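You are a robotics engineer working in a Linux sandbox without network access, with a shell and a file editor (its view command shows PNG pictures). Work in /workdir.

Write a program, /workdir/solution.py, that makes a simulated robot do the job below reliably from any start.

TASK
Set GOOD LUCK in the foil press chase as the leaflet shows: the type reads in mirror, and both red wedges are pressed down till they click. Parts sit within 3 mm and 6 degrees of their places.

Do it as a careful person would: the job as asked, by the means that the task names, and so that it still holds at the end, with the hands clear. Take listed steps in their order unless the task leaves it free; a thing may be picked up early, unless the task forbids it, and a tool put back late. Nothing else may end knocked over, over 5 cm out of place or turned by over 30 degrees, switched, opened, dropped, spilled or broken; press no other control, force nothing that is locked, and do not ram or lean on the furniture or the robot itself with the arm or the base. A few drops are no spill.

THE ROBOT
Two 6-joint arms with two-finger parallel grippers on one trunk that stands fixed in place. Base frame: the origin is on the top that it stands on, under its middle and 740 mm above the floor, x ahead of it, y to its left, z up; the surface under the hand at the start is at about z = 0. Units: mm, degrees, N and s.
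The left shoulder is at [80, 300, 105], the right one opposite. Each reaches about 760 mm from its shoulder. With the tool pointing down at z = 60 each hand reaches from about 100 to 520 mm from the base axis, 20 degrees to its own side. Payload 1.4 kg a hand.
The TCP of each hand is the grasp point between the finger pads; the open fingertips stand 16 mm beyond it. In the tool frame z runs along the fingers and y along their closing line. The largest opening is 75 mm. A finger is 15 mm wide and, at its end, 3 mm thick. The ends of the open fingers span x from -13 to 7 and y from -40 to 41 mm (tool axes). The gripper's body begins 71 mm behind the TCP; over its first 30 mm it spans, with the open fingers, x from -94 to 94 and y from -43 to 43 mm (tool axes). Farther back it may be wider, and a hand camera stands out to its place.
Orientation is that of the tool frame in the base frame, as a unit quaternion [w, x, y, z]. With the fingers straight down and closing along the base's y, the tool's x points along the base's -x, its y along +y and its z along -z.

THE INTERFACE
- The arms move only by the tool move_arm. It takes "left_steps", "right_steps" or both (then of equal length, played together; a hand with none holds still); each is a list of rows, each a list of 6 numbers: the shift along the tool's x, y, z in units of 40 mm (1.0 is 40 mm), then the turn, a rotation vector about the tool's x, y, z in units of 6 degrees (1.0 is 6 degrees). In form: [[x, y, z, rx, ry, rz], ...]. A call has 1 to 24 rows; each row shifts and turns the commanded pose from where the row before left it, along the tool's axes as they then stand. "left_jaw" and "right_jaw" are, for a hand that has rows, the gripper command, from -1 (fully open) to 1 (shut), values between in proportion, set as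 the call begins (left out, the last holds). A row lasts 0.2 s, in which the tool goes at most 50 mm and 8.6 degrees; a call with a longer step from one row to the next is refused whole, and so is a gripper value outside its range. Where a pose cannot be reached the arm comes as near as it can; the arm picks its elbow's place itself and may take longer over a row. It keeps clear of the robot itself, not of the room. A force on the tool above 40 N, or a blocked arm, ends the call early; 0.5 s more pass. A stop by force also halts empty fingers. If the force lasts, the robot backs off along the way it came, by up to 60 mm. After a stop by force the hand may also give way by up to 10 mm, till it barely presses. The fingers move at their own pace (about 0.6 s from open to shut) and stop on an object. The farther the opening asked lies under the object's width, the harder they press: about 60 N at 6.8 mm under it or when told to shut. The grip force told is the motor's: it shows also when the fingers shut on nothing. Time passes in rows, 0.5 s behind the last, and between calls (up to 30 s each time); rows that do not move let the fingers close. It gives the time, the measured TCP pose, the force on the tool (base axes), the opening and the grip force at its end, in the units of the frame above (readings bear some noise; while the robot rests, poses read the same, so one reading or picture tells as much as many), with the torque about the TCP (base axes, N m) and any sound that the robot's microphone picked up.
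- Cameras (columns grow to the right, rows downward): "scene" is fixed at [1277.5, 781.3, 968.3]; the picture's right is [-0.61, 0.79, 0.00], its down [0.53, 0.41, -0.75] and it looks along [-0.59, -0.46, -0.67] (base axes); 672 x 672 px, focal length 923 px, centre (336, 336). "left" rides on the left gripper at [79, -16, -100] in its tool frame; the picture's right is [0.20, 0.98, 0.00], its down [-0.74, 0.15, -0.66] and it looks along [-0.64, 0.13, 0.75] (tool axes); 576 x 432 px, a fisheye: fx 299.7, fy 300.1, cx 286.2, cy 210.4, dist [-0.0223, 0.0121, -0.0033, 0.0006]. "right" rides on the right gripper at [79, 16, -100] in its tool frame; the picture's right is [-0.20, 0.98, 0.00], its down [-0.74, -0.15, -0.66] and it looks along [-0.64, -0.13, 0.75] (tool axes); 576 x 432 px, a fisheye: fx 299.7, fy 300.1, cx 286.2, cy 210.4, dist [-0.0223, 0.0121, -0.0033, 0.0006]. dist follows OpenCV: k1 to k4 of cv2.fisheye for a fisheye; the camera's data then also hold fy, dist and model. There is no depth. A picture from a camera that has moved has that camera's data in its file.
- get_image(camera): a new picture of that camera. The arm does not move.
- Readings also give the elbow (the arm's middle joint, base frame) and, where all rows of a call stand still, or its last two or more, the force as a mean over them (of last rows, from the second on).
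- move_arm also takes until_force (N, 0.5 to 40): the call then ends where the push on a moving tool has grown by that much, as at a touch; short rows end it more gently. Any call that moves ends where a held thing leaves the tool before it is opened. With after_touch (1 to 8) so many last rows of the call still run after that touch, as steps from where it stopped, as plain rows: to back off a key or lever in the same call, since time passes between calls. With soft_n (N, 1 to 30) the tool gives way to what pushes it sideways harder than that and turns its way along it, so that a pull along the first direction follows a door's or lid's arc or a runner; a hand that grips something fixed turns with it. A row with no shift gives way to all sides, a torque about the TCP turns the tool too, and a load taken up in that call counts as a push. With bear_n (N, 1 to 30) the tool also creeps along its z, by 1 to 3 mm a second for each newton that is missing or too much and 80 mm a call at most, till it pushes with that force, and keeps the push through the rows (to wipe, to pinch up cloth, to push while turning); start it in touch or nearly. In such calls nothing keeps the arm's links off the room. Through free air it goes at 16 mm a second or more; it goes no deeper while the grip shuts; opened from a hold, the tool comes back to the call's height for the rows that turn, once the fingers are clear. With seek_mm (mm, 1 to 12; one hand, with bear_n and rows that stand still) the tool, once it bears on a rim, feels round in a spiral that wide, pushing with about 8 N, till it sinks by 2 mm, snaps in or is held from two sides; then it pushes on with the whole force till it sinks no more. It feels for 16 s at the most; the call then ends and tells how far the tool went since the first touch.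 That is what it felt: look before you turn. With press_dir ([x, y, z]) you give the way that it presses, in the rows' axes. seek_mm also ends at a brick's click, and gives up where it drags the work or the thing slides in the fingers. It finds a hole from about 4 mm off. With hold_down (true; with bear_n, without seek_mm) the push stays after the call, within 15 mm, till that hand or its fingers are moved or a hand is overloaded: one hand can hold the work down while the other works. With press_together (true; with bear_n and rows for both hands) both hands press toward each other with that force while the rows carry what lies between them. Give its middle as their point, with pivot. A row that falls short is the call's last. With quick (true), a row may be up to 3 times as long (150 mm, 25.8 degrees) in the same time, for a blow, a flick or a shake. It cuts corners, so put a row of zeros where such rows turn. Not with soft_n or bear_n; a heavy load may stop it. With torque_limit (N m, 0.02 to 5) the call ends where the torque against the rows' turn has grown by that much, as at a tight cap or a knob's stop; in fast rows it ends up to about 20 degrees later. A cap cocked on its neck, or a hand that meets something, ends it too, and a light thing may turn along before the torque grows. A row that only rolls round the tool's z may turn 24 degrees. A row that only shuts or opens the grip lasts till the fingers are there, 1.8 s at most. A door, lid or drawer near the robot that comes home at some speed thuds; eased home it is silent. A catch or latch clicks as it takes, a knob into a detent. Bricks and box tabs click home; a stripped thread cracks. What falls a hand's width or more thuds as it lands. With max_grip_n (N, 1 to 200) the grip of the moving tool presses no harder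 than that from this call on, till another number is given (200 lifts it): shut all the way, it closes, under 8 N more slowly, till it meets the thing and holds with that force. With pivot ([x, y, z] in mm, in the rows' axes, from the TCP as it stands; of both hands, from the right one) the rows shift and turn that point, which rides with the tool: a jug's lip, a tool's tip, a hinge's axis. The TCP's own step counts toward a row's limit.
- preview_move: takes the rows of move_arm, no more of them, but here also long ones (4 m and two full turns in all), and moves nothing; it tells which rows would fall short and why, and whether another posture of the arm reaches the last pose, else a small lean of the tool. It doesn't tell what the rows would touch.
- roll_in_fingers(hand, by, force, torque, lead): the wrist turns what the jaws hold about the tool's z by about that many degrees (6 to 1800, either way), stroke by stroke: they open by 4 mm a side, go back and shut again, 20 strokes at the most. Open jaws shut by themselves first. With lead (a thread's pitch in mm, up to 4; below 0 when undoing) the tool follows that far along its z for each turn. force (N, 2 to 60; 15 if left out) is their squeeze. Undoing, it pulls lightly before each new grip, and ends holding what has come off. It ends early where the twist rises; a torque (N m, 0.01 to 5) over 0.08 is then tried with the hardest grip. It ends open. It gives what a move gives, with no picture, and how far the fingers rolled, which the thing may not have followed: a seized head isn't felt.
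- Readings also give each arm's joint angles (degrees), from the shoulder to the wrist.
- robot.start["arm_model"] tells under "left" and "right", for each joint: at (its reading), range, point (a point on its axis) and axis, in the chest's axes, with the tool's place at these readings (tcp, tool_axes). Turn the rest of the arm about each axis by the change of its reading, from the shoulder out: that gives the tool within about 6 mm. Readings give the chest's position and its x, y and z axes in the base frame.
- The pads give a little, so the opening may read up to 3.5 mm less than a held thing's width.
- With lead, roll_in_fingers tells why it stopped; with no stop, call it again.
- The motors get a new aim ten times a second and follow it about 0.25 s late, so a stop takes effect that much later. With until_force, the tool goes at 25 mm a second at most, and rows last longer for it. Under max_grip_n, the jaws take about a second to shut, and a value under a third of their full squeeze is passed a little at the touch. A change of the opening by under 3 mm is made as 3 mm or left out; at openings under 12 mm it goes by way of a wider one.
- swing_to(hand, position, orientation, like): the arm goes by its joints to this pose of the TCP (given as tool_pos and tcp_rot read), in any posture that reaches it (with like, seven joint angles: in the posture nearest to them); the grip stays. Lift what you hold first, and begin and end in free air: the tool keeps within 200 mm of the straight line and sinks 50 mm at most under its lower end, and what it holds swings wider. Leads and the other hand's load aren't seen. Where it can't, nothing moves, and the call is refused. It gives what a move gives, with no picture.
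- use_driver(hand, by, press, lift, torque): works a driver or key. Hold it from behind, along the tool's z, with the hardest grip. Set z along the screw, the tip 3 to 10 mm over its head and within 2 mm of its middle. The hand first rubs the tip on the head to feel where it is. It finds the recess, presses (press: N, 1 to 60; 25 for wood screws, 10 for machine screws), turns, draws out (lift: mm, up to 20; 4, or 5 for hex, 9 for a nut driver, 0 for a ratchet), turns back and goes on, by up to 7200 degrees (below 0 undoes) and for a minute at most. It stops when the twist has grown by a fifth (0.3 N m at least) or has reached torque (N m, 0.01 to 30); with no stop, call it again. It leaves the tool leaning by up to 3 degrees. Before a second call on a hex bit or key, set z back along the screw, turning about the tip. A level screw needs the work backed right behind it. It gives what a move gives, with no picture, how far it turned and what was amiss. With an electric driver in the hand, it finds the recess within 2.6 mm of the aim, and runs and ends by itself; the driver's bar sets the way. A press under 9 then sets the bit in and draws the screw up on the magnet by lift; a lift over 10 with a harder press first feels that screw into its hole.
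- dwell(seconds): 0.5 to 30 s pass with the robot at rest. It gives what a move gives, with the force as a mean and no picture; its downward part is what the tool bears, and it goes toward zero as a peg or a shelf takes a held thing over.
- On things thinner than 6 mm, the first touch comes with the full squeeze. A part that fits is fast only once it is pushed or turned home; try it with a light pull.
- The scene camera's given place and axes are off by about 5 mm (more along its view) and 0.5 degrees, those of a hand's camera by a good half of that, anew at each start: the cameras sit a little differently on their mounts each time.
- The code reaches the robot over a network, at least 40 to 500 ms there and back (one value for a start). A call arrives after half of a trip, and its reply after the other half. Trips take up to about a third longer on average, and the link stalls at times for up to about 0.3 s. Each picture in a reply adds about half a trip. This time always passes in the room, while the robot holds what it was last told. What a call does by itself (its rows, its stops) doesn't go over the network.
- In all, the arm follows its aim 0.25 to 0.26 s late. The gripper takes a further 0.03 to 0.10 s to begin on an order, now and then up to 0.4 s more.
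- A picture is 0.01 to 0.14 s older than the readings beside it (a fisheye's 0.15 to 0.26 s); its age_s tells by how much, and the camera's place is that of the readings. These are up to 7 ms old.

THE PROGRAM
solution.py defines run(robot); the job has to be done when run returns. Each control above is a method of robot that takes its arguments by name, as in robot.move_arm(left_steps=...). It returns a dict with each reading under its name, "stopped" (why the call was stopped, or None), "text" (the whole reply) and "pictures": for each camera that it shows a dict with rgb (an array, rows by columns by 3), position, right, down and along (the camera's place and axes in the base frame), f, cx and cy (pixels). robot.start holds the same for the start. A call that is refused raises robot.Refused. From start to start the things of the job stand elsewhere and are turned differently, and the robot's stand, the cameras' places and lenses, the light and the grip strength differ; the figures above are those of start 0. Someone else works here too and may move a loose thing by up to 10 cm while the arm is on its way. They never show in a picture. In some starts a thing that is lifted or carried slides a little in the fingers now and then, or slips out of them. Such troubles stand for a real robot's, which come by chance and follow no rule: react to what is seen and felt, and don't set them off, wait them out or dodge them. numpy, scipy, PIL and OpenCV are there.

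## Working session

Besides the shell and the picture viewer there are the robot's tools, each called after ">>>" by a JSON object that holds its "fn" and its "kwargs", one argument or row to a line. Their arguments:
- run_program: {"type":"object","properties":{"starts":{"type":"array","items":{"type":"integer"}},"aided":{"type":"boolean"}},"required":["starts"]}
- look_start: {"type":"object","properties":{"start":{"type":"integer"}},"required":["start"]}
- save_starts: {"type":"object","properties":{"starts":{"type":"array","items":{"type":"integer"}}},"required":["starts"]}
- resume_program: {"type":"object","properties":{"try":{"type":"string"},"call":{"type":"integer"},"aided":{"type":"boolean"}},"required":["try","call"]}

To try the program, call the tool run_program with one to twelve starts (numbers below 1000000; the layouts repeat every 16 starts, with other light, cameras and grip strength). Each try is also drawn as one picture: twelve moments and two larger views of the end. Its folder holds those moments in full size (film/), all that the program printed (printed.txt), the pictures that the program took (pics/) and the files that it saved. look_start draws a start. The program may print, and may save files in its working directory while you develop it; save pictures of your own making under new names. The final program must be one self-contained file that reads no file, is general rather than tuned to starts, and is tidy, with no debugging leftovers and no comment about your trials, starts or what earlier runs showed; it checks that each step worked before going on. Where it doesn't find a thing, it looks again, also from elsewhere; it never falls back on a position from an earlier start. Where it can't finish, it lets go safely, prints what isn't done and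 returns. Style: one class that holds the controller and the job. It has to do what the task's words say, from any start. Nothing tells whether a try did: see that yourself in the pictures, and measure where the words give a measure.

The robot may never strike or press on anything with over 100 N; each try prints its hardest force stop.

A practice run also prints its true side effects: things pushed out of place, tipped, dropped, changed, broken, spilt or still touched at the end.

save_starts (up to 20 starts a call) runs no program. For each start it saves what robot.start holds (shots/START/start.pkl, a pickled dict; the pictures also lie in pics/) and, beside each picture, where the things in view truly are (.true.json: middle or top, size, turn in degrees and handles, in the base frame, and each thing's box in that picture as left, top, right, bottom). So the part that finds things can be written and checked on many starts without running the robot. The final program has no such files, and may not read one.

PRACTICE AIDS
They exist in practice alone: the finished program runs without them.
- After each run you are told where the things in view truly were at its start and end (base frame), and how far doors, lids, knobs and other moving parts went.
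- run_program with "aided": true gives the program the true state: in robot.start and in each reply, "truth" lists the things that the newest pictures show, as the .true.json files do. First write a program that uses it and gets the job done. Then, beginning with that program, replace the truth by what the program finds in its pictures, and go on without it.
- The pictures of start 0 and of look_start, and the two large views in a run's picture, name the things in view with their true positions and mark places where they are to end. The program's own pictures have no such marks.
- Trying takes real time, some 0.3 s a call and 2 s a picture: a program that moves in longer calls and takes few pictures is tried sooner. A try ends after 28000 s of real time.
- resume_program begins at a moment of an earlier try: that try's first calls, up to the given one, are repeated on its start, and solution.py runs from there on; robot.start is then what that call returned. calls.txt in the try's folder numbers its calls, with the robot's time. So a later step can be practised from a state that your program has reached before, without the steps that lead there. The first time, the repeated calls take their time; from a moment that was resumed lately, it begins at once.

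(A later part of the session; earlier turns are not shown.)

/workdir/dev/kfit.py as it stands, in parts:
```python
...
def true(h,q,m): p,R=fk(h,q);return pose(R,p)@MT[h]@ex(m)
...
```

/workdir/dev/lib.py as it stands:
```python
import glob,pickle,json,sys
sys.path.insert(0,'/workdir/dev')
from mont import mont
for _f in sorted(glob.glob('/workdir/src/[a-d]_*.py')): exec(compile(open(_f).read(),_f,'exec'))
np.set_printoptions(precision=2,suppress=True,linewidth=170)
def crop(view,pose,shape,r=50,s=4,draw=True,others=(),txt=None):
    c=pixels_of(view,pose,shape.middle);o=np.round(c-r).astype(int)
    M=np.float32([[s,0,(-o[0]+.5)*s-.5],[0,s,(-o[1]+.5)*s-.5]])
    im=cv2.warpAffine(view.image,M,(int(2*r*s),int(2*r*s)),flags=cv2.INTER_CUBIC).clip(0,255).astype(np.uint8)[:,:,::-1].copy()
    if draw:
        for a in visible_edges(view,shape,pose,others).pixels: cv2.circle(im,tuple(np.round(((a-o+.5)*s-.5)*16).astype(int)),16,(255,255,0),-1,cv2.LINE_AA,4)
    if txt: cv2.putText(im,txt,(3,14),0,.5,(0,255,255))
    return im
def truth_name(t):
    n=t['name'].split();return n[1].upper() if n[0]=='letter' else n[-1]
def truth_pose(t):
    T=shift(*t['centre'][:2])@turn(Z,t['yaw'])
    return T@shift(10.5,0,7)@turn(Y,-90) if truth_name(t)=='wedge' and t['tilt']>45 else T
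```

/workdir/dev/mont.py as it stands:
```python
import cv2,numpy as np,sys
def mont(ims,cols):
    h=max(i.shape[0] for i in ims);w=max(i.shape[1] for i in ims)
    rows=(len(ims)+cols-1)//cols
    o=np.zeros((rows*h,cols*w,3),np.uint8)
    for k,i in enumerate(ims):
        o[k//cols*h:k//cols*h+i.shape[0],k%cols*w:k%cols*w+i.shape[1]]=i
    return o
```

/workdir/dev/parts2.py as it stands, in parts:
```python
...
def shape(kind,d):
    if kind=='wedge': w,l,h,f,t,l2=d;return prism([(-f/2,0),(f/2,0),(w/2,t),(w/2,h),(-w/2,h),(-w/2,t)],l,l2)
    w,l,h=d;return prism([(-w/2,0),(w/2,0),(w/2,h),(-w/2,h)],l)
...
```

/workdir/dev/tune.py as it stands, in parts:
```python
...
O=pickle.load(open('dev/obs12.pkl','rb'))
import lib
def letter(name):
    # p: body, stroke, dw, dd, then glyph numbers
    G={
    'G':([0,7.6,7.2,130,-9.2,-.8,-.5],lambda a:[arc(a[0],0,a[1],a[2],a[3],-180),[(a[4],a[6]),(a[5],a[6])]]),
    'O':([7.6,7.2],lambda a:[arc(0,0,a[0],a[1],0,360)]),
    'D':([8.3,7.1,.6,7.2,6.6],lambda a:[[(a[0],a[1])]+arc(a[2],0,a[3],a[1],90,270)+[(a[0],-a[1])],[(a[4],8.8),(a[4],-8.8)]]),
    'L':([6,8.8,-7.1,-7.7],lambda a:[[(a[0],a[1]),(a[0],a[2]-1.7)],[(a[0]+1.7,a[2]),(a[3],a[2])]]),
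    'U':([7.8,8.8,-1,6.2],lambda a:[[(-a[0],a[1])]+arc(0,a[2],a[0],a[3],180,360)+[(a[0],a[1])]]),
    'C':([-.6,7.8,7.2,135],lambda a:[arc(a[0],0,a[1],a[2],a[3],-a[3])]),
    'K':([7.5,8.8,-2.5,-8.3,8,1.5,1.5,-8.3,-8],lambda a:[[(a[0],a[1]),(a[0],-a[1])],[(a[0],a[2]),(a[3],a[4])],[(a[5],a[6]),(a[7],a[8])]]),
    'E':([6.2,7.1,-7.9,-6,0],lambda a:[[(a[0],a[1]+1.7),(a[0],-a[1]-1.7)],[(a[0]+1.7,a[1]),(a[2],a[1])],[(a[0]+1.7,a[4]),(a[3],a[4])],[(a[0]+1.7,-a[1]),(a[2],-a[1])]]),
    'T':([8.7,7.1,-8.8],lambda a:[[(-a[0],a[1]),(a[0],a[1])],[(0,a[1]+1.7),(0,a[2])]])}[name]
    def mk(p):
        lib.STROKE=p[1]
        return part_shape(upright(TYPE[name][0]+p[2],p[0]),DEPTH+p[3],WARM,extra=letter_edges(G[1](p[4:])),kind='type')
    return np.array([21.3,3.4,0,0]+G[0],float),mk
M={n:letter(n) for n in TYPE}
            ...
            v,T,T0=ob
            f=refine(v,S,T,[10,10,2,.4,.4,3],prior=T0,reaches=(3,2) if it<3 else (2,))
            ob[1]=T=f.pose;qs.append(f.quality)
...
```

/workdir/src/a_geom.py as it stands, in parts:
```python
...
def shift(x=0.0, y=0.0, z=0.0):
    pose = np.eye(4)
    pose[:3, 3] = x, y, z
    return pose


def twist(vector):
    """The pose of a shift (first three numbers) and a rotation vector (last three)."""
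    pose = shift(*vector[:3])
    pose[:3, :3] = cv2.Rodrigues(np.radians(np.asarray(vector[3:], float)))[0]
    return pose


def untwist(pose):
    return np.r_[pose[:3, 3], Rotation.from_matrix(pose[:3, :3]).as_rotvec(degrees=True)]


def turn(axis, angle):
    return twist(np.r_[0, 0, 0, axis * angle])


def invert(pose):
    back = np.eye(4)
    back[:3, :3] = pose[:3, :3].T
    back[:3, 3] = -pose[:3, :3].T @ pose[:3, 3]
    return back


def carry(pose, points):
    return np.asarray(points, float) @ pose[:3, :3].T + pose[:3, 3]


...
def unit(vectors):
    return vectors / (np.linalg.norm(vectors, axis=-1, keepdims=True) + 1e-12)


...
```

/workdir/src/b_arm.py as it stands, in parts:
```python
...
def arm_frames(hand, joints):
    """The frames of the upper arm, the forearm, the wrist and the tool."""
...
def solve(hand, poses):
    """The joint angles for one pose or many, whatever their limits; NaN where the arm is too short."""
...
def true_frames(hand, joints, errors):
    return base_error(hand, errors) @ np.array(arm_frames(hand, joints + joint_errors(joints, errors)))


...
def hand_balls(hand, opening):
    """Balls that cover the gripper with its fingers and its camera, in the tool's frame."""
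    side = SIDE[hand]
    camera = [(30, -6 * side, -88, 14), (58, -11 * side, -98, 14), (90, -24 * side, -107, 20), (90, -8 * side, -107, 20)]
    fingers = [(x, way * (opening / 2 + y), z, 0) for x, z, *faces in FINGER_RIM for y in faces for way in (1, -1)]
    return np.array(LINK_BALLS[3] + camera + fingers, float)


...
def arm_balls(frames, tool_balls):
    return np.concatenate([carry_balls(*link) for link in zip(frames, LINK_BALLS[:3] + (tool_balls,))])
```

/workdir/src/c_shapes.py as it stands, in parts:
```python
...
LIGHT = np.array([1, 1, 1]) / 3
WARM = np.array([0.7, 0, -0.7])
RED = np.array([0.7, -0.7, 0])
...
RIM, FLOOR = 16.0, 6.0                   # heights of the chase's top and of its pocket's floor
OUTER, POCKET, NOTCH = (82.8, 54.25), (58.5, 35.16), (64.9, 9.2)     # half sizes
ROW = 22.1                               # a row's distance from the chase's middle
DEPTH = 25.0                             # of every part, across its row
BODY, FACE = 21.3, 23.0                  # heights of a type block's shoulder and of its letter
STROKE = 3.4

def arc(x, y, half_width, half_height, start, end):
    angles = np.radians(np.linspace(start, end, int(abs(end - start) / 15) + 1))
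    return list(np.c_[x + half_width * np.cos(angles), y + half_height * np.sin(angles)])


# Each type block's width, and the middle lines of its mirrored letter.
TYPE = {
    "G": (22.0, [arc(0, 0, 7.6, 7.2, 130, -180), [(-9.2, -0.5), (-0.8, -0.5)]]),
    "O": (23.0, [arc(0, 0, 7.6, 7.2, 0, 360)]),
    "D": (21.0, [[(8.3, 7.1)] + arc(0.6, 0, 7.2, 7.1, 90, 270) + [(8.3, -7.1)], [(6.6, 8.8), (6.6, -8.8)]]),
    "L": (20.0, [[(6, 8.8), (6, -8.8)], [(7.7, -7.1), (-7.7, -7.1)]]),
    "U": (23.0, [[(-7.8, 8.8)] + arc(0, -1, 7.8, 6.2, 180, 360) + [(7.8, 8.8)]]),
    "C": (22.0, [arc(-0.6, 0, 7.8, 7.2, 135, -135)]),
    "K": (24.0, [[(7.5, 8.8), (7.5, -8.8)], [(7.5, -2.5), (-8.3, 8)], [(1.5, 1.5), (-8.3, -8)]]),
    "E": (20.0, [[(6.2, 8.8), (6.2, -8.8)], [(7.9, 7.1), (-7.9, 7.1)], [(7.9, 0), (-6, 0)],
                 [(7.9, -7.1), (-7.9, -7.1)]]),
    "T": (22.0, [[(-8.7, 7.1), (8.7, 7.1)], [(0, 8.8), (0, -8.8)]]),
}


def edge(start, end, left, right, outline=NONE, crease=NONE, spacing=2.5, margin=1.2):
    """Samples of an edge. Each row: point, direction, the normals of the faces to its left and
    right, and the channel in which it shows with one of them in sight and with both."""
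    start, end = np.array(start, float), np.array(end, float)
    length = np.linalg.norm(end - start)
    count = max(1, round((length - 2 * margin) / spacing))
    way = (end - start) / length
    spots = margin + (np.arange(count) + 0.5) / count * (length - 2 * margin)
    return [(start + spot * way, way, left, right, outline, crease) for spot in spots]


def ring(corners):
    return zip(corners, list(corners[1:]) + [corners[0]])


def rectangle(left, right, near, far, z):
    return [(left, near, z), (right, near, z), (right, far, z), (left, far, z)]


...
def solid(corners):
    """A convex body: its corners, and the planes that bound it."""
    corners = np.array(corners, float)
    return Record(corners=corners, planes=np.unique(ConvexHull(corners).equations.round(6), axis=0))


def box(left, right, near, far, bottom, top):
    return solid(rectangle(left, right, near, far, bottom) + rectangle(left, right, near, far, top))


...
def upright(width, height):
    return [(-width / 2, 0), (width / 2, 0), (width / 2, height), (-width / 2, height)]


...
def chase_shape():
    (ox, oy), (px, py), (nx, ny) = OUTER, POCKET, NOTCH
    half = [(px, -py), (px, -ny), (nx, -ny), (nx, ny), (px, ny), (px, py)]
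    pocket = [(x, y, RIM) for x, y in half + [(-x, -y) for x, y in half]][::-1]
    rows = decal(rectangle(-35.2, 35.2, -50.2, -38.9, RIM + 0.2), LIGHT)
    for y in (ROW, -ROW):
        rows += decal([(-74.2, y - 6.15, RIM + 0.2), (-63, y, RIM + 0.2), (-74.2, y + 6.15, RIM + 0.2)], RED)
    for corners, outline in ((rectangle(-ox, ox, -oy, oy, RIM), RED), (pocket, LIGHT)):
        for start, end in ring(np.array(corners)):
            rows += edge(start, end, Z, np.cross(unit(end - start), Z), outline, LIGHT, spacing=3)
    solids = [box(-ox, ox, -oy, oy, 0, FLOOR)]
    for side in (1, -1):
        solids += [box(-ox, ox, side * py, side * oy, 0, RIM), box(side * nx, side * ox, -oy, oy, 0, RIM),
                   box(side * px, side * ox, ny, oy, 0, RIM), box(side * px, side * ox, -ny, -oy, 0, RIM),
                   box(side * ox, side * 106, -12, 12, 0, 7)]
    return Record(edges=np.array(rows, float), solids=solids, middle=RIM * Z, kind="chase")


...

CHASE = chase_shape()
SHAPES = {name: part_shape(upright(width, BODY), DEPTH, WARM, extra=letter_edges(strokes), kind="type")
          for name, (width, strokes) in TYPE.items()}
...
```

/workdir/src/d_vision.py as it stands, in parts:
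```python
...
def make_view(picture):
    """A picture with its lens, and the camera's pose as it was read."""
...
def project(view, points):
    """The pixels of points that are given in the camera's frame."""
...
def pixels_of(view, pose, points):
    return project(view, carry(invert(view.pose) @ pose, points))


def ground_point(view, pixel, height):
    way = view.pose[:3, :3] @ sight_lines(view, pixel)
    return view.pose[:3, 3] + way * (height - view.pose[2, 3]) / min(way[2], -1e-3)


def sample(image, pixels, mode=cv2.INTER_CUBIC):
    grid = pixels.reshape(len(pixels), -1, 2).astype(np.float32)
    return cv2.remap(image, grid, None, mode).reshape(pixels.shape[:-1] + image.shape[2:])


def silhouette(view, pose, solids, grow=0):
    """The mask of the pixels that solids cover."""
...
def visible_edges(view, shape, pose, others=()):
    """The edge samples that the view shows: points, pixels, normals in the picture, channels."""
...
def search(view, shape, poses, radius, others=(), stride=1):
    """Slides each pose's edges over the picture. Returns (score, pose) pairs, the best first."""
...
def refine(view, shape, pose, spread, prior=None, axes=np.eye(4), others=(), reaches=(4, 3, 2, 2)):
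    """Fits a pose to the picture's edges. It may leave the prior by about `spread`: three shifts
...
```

```bash
cd /workdir && python - <<'EOF'
import re
s=open('dev/tune.py').read()
s=s.replace("import lib\n","""import lib
W=dict(zip(SIDE,pickle.load(open('dev/W12.pkl','rb'))))
MT={'left':twist([78.8,-16.45,-99.95,-34.3,-27.97,74.73]),'right':twist([78.8,16.45,-99.95,-29.5,-36.3,96.82])}
O2=[];done={}
for o in O:
    o=list(o);v=o[5];h=o[2]
    if id(v) not in done:
        new=true_frames(h,solve(h,v.read@invert(MT[h])),W[h][:22])[3]@MT[h]@twist(W[h][22:]);done[id(v)]=new@invert(v.pose);v.blockers=[(done[id(v)]@a,b) for a,b in v.blockers];v.pose=new
    T=done[id(v)]@o[6];S=SHAPES[o[3]];m=carry(T,S.middle);Tt=truth_pose(o[4]);g=ground_point(v,pixels_of(v,T,S.middle),carry(Tt,S.middle)[2])
    R=Tt.copy()
    if np.trace(R[:3,:3].T@T[:3,:3])<2: R=turn(Z,180)@R;print('flip',o[3])
    o[6]=shift(*g-carry(R,S.middle))@R;O2.append(o)
O=O2
""").replace('[10,10,2,.4,.4,3]','[10,10,.15,.2,.2,3]').replace('[21.3,3.4,0,0]','[21.7,3.65,0,0]')
open('dev/tune2.py','w').write(s)
EOF
python dev/tune2.py
```

```text
G 7 q 0.92 [ 21.95   3.63  -0.27   0.25   0.04   7.34   6.91 132.24  -8.99  -0.69  -0.63] z -0.01
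O 13 q 0.89 [21.83  3.62 -0.47  0.35  7.57  7.  ] z -0.01
D 15 q 0.95 [21.62  3.58 -0.44  0.26  8.78  7.    0.41  6.97  6.99] z -0.01
L 13 q 0.94 [21.71  3.54 -0.67  0.38  6.1   8.86 -6.95 -7.66] z -0.0
U 29 q 0.93 [22.25  3.77 -0.51  0.14  7.79  8.79 -0.86  6.17] z -0.01
C 8 q 0.9 [ 21.66   3.7   -0.83   0.28  -0.9    7.22   6.91 135.95] z -0.01
K 7 q 0.88 [21.79  3.63 -0.16  0.24  8.58  8.8  -3.   -7.34  8.76  2.08  0.94 -7.34 -8.73] z -0.01
E 18 q 0.92 [21.59  3.65 -0.23  0.5   6.51  6.99 -8.07 -6.5  -0.01] z -0.01
T 10 q 0.92 [21.83  3.53 -0.35  0.35  8.75  6.98 -8.76] z -0.01
spacer 32 q 0.92 [11.94 24.99 19.19] z 0.0
bar 7 q 0.95 [129.37  18.05   8.24] z 0.01
wedge 36 q 0.87 [ 5.09 -4.37  7.1   8.06 20.35 24.96  7.19] z 7.0
```

```bash
cd /workdir && python - <<'EOF'
s=open('src/c_shapes.py').read()
a=s.index('BODY, FACE =');b=s.index('def arc(')
s=s[:a]+'''BODY, FACE = 21.8, 23.0                  # heights of a type block's shoulder and of its letter
STROKE = 3.6


'''+s[b:]
a=s.index('TYPE = {');b=s.index('def edge(')
s=s[:a]+'''TYPE = {
    "G": (21.7, [arc(0, 0, 7.35, 6.95, 132, -180), [(-9, -0.6), (-0.7, -0.6)]]),
    "O": (22.6, [arc(0, 0, 7.55, 7, 0, 360)]),
    "D": (20.6, [[(8.8, 7)] + arc(0.4, 0, 7, 7, 90, 270) + [(8.8, -7)], [(7, 8.8), (7, -8.8)]]),
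    "L": (19.5, [[(6.1, 8.8), (6.1, -8.8)], [(7.9, -7), (-7.7, -7)]]),
    "U": (22.6, [[(-7.8, 8.8)] + arc(0, -0.85, 7.8, 6.15, 180, 360) + [(7.8, 8.8)]]),
    "C": (21.4, [arc(-0.9, 0, 7.25, 6.95, 136, -136)]),
    "K": (23.8, [[(8.5, 8.8), (8.5, -8.8)], [(8.5, -3), (-7.3, 8.7)], [(2.1, 0.9), (-7.3, -8.7)]]),
    "E": (19.7, [[(6.5, 8.8), (6.5, -8.8)], [(8.3, 7), (-8.1, 7)], [(8.3, 0), (-6.5, 0)], [(8.3, -7), (-8.1, -7)]]),
    "T": (21.7, [[(-8.75, 7), (8.75, 7)], [(0, 8.8), (0, -8.8)]]),
}


'''+s[b:]
s=s.replace("OUTER, POCKET, NOTCH = (82.8, 54.25), (58.5, 35.16), (64.9, 9.2) ","OUTER, POCKET, NOTCH = (82.5, 54.0), (58.3, 35.0), (64.7, 9.2)   ")
s=s.replace("ROW = 22.1 ","ROW = 22.0 ").replace("rectangle(-35.2, 35.2, -50.2, -38.9,","rectangle(-35, 35, -50, -38.8,").replace("[(-74.2, y - 6.15, RIM + 0.2), (-63, y, RIM + 0.2), (-74.2, y + 6.15, RIM + 0.2)]","[(-73.9, y - 6.1, RIM + 0.2), (-62.8, y, RIM + 0.2), (-73.9, y + 6.1, RIM + 0.2)]")
s=s.replace('''    return Record(edges=np.array(rows, float), solids=solids, middle=RIM * Z, kind="chase")
''','''    pairs = [((x, y * (oy - 9), RIM), (x, y * (oy + 16), 8), 8 * RED) for x in range(-72, 73, 24) for y in (1, -1)]
    pairs += [((x * (ox - 10), y, RIM), (x * (ox + 16), y, 8), 8 * RED) for y in (-44, -26, 26, 44) for x in (1, -1)]
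    pairs += [((x, -44.5, RIM), (x, 44.5, RIM), 2.5 * LIGHT) for x in range(-27, 28, 9)]
    return Record(edges=np.array(rows, float), solids=solids, middle=RIM * Z, kind="chase", pairs=np.array(pairs),
                  grain=(9, 10))


def leaflet_shape():
    """The stand with the leaflet; its frame lies in the middle of the front edge, y to the back."""
    face = turn(X, 63)
    sheet = carry(face, rectangle(-211, 211, 0, 303, 0))
    panels = [carry(face, np.c_[corners, np.zeros(4)]) for corners in (
        [(71, 28), (180, 28), (180, 102), (71, 102)], [(-86, 49), (22, 29), (36, 96), (-73, 115)],
        [(-193, 185), (-122, 174), (-113, 226), (-186, 234)])]
    rows = [row for corners, channel in [(sheet, LIGHT)] + [(panel, -LIGHT) for panel in panels]
            for start, end in ring(corners)
            for row in edge(start, end, face[:3, 2], face[:3, 2], crease=channel, spacing=12, margin=6)]
    pairs = [(carry(face, (x, 18, 0)), (x, -22, 0), 8 * RED) for x in range(-190, 191, 38)]
    for panel in panels:
        middle = panel.mean(0)
        for out in [(start + end) / 2 - middle for start, end in ring(panel)]:
            pairs += [(middle + out + 14 * unit(out), middle + out - 12 * unit(out), 2.5 * LIGHT)]
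    return Record(edges=np.array(rows, float), solids=[solid(np.r_[sheet, rectangle(-211, 211, 190, 195, 0)[2:]])],
                  middle=sheet.mean(0) / 2, kind="leaflet", pairs=np.array(pairs), grain=(12, 5))
''')
s=s.replace("CHASE = chase_shape()\n","""CHASE, LEAFLET = chase_shape(), leaflet_shape()
POLE = [box(-46, 46, -46, 46, 0, 95), box(-160, 28, -28, 28, 0, 600)]
PLATES = [box(24, 96, 199 * side, 401 * side, 0, 4) for side in SIDE.values()]
TURRETS = [box(18, 110, 256 * side, 344 * side, 0, 140) for side in SIDE.values()]
""")
s=s.replace("upright(width, BODY), DEPTH, WARM","upright(width, BODY), DEPTH + 0.3, WARM")
open('src/c_shapes.py','w').write(s)
EOF
cat > src/d_vision2.py <<'EOF'
def cover_balls(view, balls):
    """Takes what the balls hide out of the view."""
    points = carry(invert(view.pose), balls[:, :3])
    for point, radius in zip(points, balls[:, 3]):
        if point[2] > 0 and np.linalg.norm(point) > radius:
            size = np.linalg.norm(project(view, point + radius * unit(np.cross(point, X))) - project(view, point))
            cv2.circle(view.clear, project(view, point).clip(-3000, 3000).astype(int), int(1.1 * size) + 2, 0, -1)


def tints(view):
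    return np.log(cv2.GaussianBlur(view.image, (0, 0), 0.8) + 12)


def find_fixture(view, shape):
    """Looks all over the bench for the chase or the leaflet. Returns the best fit, if it is good."""
    step, yaw_step = shape.grain
    places = np.stack(np.meshgrid(np.arange(120, 760, step), np.arange(-480, 480, step), 0), -1).reshape(-1, 3)
    places = places[sample(view.clear, pixels_of(view, np.eye(4), places)[None], cv2.INTER_NEAREST)[0] >= 0]
    image, guesses = np.dstack([tints(view), view.clear]).astype(np.float32), []
    for yaw in range(0, 360, yaw_step):
        points = places[:, None] + carry(turn(Z, yaw), shape.pairs[:, :2].reshape(-1, 3))
        colours = sample(image, pixels_of(view, np.eye(4), points), cv2.INTER_NEAREST)
        first, second = colours[:, ::2], colours[:, 1::2]
        agree = ((first - second)[..., :3] * shape.pairs[:, 2]).sum(-1).clip(-1, 1)
        scores = (agree * first[..., 3] * second[..., 3]).mean(1)
        guesses.append((scores.max(), shift(*places[scores.argmax()]) @ turn(Z, yaw)))
    poses = [pose @ turn(Z, share * yaw_step) for _, pose in sorted(guesses, key=lambda guess: -guess[0])[:6]
             for share in (-0.6, -0.4, -0.2, 0, 0.2, 0.4, 0.6)]
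    fits = [refine(view, shape, pose, (20, 20, 12, 1, 1, 5), reaches=(6, 4, 3, 2))
            for _, pose in search(view, shape, poses, 20, stride=2)[:4]]
    best = max(filter(None, fits), key=lambda fit: fit.count, default=None)
    return best if best and best.quality > 0.35 and best.count > 35 else None


def find_spots(view, farthest):
    """Patches on the bench with the colour of a part, as (kind, point) pairs."""
    step = 2.5
    ground = np.stack(np.meshgrid(np.arange(-30, 920, step), np.arange(-600, 600, step), 12), -1)[:, :, 0]
    away = np.linalg.norm(ground - view.pose[:3, 3], axis=-1)
    pixels = pixels_of(view, np.eye(4), ground)
    clear = view.clear.copy()
    for pose, solids in view.blockers:
        clear &= 1 - silhouette(view, pose, solids, 3)
    shown = (sample(clear, pixels, cv2.INTER_NEAREST) > 0) & (away < min(farthest, 3 * view.pose[2, 3]))
    if shown.sum() < 500:
        return []
    tint = sample(tints(view), pixels, cv2.INTER_LINEAR) @ np.c_[RED / 0.7, WARM / 0.7, LIGHT]
    bench = np.median(tint[shown & (tint[..., 0] <= np.percentile(tint[shown, 0], 60))], axis=0)
    tint = np.where(shown[..., None], tint - bench, 0)
    around = (cv2.medianBlur((128 + 100 * tint).clip(0, 255).astype(np.uint8), 35) - 128.0) / 100
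    red, warm, light = np.moveaxis(tint - around, -1, 0)
    wedge = red > 0.65
    brass = (warm > 0.5) & (cv2.dilate(wedge.astype(np.uint8), np.ones((5, 5))) == 0)
    grey = (red > 0.06) & (cv2.dilate((wedge | brass).astype(np.uint8), np.ones((7, 7))) == 0)
    spots = []
    for kind, mask, size, fill in (("wedge", wedge, 9, 0.3), ("type", brass, 11, 0.4),
                                   ("spacer", grey & (light > 0.2), 9, 0.2), ("bar", grey & (light < -0.3), 41, 0.09)):
        share = cv2.GaussianBlur(cv2.blur(np.float32(mask & shown), (size, size)), (0, 0), size / 6)
        peaks = (share == cv2.dilate(share, np.ones((size + 2, size + 2)))) & (share > fill)
        for point in ground[peaks & (around[..., 0] < 0.17)]:
            if all(np.linalg.norm(point - other) > step * size for name, other in spots if name == kind):
                spots.append((kind, point))
    return spots


EOF
sed -i '/places = places\[sample/d' src/d_vision2.py
cat > dev/t_scene.py <<'EOF'
from lib import *
import time
def rd(S,h):
    w,x,y,z=S[h+'_tcp_rot'];T=shift(*S[h+'_tool_pos']);T[:3,:3]=Rotation.from_quat([x,y,z,w]).as_matrix();return T
ims=[]
for n in map(int,sys.argv[1:]):
    S=pickle.load(open(f'shots/{n}/start.pkl','rb'));v=make_view(S['pictures']['scene'])
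    TT=json.load(open(f'shots/{n}/pics/000_scene.true.json'))['things']
    for h in SIDE: cover_balls(v,arm_balls(arm_frames(h,solve(h,rd(S,h))),hand_balls(h,75)))
    t0=time.time();c=find_fixture(v,CHASE);l=find_fixture(v,LEAFLET)
    t=[t for t in TT if t['name']=='leaflet'][0];Lt=shift(*t['centre'][:2])@turn(Z,t['yaw'])@shift(0,-96.5)
    v.blockers=[(np.eye(4),POLE[:1]+PLATES+TURRETS)]+[(f.pose,s.solids) for f,s in((c,CHASE),(l,LEAFLET)) if f]
    sp=find_spots(v,2000)
    print(n,'chase',c and (untwist(c.pose).round().tolist(),round(c.quality,2),c.count),'leaf',l and (untwist(invert(Lt)@l.pose).round().tolist(),round(l.quality,2),l.count),round(time.time()-t0,1))
    kind=lambda t:SHAPES[truth_name(t)].kind
    P=[t for t in TT if t['name']!='leaflet']
    print('   missed',[(truth_name(t),t['centre'][:2]) for t in P if 'box' in t and not any(k==kind(t) and np.linalg.norm(p[:2]-t['centre'][:2])<35 for k,p in sp)],'false',[(k,p[:2].tolist()) for k,p in sp if not any(k==kind(t) and np.linalg.norm(p[:2]-t['centre'][:2])<35 for t in P)])
    im=v.image.astype(np.uint8)[...,::-1].copy();im[v.clear==0]//=2
    for f,s in((c,CHASE),(l,LEAFLET)):
        if f:
            for a in visible_edges(v,s,f.pose).pixels: cv2.circle(im,a.astype(int),1,(255,255,0),-1)
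    for k,p in sp: cv2.circle(im,pixels_of(v,np.eye(4),p).astype(int),14,dict(type=(0,255,255),wedge=(0,0,255),spacer=(255,255,255),bar=(255,0,0))[k],2)
    ims.append(cv2.resize(im,(480,480),interpolation=cv2.INTER_AREA))
cv2.imwrite('dev/m0.png',mont(ims,4))
EOF
python dev/t_scene.py $(seq 0 15)
```

```text
0 chase ([449.0, 165.0, -3.0, -0.0, 0.0, -180.0], np.float64(0.89), np.int64(343)) leaf ([3.0, 3.0, -5.0, -3.0, -0.0, -0.0], np.float64(0.77), np.int64(124)) 3.2
   missed [('spacer', [220.0, 56.0]), ('wedge', [175.0, 189.0])] false [('type', [687.5, -340.0]), ('type', [647.5, -335.0]), ('bar', [272.5, 267.5])]
1 chase ([234.0, 5.0, 1.0, 0.0, 0.0, -90.0], np.float64(0.83), np.int64(320)) leaf ([-8.0, 1.0, -1.0, -3.0, 0.0, -1.0], np.float64(0.76), np.int64(102)) 3.2
   missed [('D', [387.0, -148.0]), ('T', [260.0, -220.0])] false [('type', [750.0, 325.0]), ('spacer', [872.5, -112.5]), ('bar', [542.5, -312.5]), ('bar', [525.0, 362.5]), ('bar', [-30.0, 462.5]), ('bar', [185.0, 597.5])]
2 chase ([282.0, 4.0, 5.0, 0.0, -0.0, -90.0], np.float64(0.85), np.int64(328)) leaf ([-0.0, -1.0, 6.0, -3.0, 0.0, 0.0], np.float64(0.73), np.int64(119)) 3.2
   missed [('bar', [153.0, 199.0])] false [('type', [860.0, -507.5]), ('type', [797.5, -482.5]), ('type', [902.5, -455.0]), ('type', [800.0, -407.5]), ('bar', [555.0, -380.0]), ('bar', [-30.0, -112.5])]
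3 chase ([341.0, -220.0, -0.0, 0.0, 0.0, -45.0], np.float64(0.85), np.int64(329)) leaf ([-2.0, 3.0, -0.0, -3.0, 0.0, -0.0], np.float64(0.81), np.int64(145)) 3.2
   missed [('bar', [204.0, 118.0]), ('O', [466.0, -347.0]), ('D', [619.0, -521.0]), ('wedge', [707.0, -346.0]), ('T', [516.0, -361.0])] false [('type', [492.5, 357.5]), ('type', [460.0, 437.5]), ('type', [495.0, 455.0]), ('spacer', [702.5, 365.0]), ('bar', [567.5, -277.5]), ('bar', [-30.0, 357.5])]
4 chase ([286.0, -1.0, 11.0, 0.0, -0.0, -90.0], np.float64(0.9), np.int64(347)) leaf ([-3.0, 5.0, 9.0, -3.0, 0.0, 0.0], np.float64(0.78), np.int64(107)) 3.2
   missed [('bar', [396.0, 107.0]), ('T', [310.0, -220.0])] false [('type', [810.0, -237.5]), ('type', [845.0, -222.5]), ('type', [817.5, 497.5]), ('spacer', [160.0, -180.0]), ('bar', [597.5, -282.5]), ('bar', [52.5, 150.0]), ('bar', [562.5, 417.5]), ('bar', [97.5, 520.0])]
5 chase ([291.0, 57.0, -4.0, 0.0, -0.0, -90.0], np.float64(0.91), np.int64(352)) leaf ([-10.0, 7.0, -3.0, -2.0, 0.0, 1.0], np.float64(0.78), np.int64(108)) 3.2
   missed [('bar', [435.0, 276.0]), ('U', [180.0, -312.0])] false [('type', [802.5, 435.0]), ('bar', [515.0, 407.5])]
6 chase ([295.0, -198.0, -2.0, 0.0, -0.0, -90.0], np.float64(0.77), np.int64(298)) leaf ([-1.0, 10.0, 2.0, -2.0, -0.0, -0.0], np.float64(0.8), np.int64(113)) 3.1
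   missed [('T', [310.0, -420.0])] false [('bar', [485.0, -537.5]), ('bar', [227.5, -265.0])]
7 chase ([285.0, 91.0, 8.0, 0.0, -0.0, -90.0], np.float64(0.9), np.int64(349)) leaf ([5.0, 5.0, 7.0, -2.0, -0.0, 0.0], np.float64(0.74), np.int64(122)) 3.3
   missed [('spacer', [243.0, -208.0])] false [('type', [812.5, -100.0]), ('spacer', [107.5, -210.0]), ('bar', [127.5, 492.5])]
8 chase ([286.0, 42.0, -4.0, -0.0, -0.0, -90.0], np.float64(0.79), np.int64(288)) leaf ([9.0, 3.0, -7.0, -3.0, -0.0, -1.0], np.float64(0.78), np.int64(133)) 3.2
   missed [('O', [420.0, 396.0]), ('L', [223.0, 355.0]), ('C', [365.0, 388.0])] false [('type', [797.5, -475.0]), ('type', [797.5, -225.0]), ('type', [867.5, -60.0]), ('bar', [517.5, 285.0])]
9 chase ([281.0, 6.0, 10.0, -0.0, 0.0, -90.0], np.float64(0.97), np.int64(375)) leaf ([-4.0, -2.0, 9.0, -3.0, 0.0, 0.0], np.float64(0.79), np.int64(124)) 3.3
   missed [('bar', [300.0, 310.0]), ('C', [156.0, 225.0]), ('K', [482.0, 220.0])] false [('type', [850.0, -547.5]), ('bar', [537.5, -397.5]), ('bar', [-30.0, -115.0])]
10 chase ([272.0, 0.0, -18.0, 0.0, 1.0, -90.0], np.float64(0.88), np.int64(340)) leaf ([4.0, -10.0, -20.0, -3.0, 1.0, 0.0], np.float64(0.83), np.int64(110)) 3.2
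   missed [('D', [81.0, -58.0])] false [('type', [752.5, -517.5]), ('type', [757.5, -300.0]), ('bar', [480.0, -442.5]), ('bar', [-30.0, -127.5]), ('bar', [512.5, 335.0])]
11 chase ([407.0, -115.0, 0.0, -0.0, -0.0, -0.0], np.float64(0.89), np.int64(297)) leaf ([6.0, 1.0, -1.0, -3.0, 0.0, -0.0], np.float64(0.68), np.int64(102)) 2.6
   missed [] false [('type', [77.5, 415.0]), ('type', [170.0, 415.0]), ('type', [105.0, 510.0])]
12 chase ([276.0, -9.0, 9.0, -0.0, -0.0, -90.0], np.float64(0.79), np.int64(272)) leaf ([8.0, -6.0, 1.0, -2.0, -0.0, 1.0], np.float64(0.79), np.int64(114)) 2.7
   missed [('bar', [194.0, 108.0]), ('D', [226.0, -138.0]), ('L', [226.0, -210.0]), ('U', [392.0, -2.0]), ('E', [250.0, 160.0])] false []
13 chase ([447.0, 159.0, -8.0, 0.0, 0.0, -180.0], np.float64(0.9), np.int64(344)) leaf ([7.0, 9.0, -10.0, -3.0, 0.0, 1.0], np.float64(0.77), np.int64(115)) 2.7
   missed [('D', [230.0, 323.0]), ('L', [659.0, 187.0]), ('C', [753.0, 182.0]), ('K', [711.0, 153.0]), ('E', [610.0, 200.0])] false [('type', [192.5, -430.0]), ('spacer', [-25.0, 535.0])]
14 chase ([225.0, 0.0, -7.0, -1.0, 0.0, -90.0], np.float64(0.91), np.int64(352)) leaf ([-3.0, -5.0, -12.0, -3.0, -0.0, 1.0], np.float64(0.81), np.int64(135)) 3.1
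   missed [('bar', [349.0, 146.0]), ('T', [260.0, -220.0])] false [('type', [722.5, -317.5]), ('type', [765.0, -297.5]), ('type', [725.0, 402.5]), ('type', [857.5, 467.5]), ('type', [735.0, 470.0]), ('spacer', [870.0, -82.5]), ('bar', [575.0, -300.0]), ('bar', [60.0, 145.0]), ('bar', [587.5, 370.0]), ('bar', [162.5, 512.5]), ('bar', [507.5, 597.5])]
15 chase ([278.0, 1.0, 1.0, 0.0, 0.0, -90.0], np.float64(0.87), np.int64(316)) leaf None 3.1
   missed [] false [('wedge', [602.5, 162.5]), ('type', [787.5, -527.5]), ('type', [832.5, 162.5]), ('spacer', [37.5, -412.5]), ('spacer', [475.0, -130.0]), ('spacer', [480.0, -47.5]), ('spacer', [877.5, -25.0]), ('spacer', [785.0, -2.5]), ('spacer', [832.5, 2.5]), ('spacer', [697.5, 55.0]), ('spacer', [530.0, 110.0]), ('spacer', [472.5, 152.5]), ('spacer', [475.0, 267.5]), ('spacer', [642.5, 272.5]), ('spacer', [560.0, 277.5]), ('bar', [702.5, -517.5]), ('bar', [90.0, -200.0]), ('bar', [675.0, 235.0])]
```

```bash
cd /workdir && cat > dev/t_leaf.py <<'EOF'
from lib import *
from scipy.optimize import least_squares
def rd(S,h):
    w,x,y,z=S[h+'_tcp_rot'];T=shift(*S[h+'_tool_pos']);T[:3,:3]=Rotation.from_quat([x,y,z,w]).as_matrix();return T
acc=0;cnt=0;tl=[]
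for n in (0,1,2,3,4,5,7,8,9,10,11,12,13,14):
    S=pickle.load(open(f'shots/{n}/start.pkl','rb'));v=make_view(S['pictures']['scene'])
    for h in SIDE: cover_balls(v,arm_balls(arm_frames(h,solve(h,rd(S,h))),hand_balls(h,75)))
    c=find_fixture(v,CHASE);l=find_fixture(v,LEAFLET)
    l=refine(v,LEAFLET,l.pose,(20,20,20,5,5,5));T=l.pose@turn(X,63);tl.append([np.degrees(np.arccos(T[2,2])),l.pose[2,3]-c.pose[2,3]])
    g=np.stack(np.meshgrid(np.arange(-240,240,.4),np.arange(320,-30,-.4),[0]),-1)[:,:,0]
    px=pixels_of(v,T,g.reshape(-1,3)).reshape(g.shape[:2]+(2,));m=sample(v.clear,px,cv2.INTER_NEAREST)[...,None]
    im=sample(v.image,px);im=im/np.percentile(im[m[...,0]>0],75,axis=0)*220;acc=acc+im*m;cnt=cnt+m
print(np.array(tl).T,np.mean(tl,0))
im=(acc/np.maximum(cnt,1)).clip(0,255).astype(np.uint8)[...,::-1].copy()
for p in carry(turn(X,-63),LEAFLET.edges[:,0]): cv2.circle(im,(int((p[0]+240)/.4),int((320-p[1])/.4)),2,(0,0,255),-1)
cv2.imwrite('dev/m0.png',im)
EOF
python dev/t_leaf.py
```

```text
[[59.58 60.   60.26 60.27 60.33 60.44 60.41 60.12 59.83 59.73 59.92 61.26 60.08 59.65]
 [-2.17 -3.    0.47 -0.58 -1.53  0.34 -1.32 -3.42 -1.09 -2.73 -1.25 -7.42 -1.68 -5.88]] [60.14 -2.23]
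```

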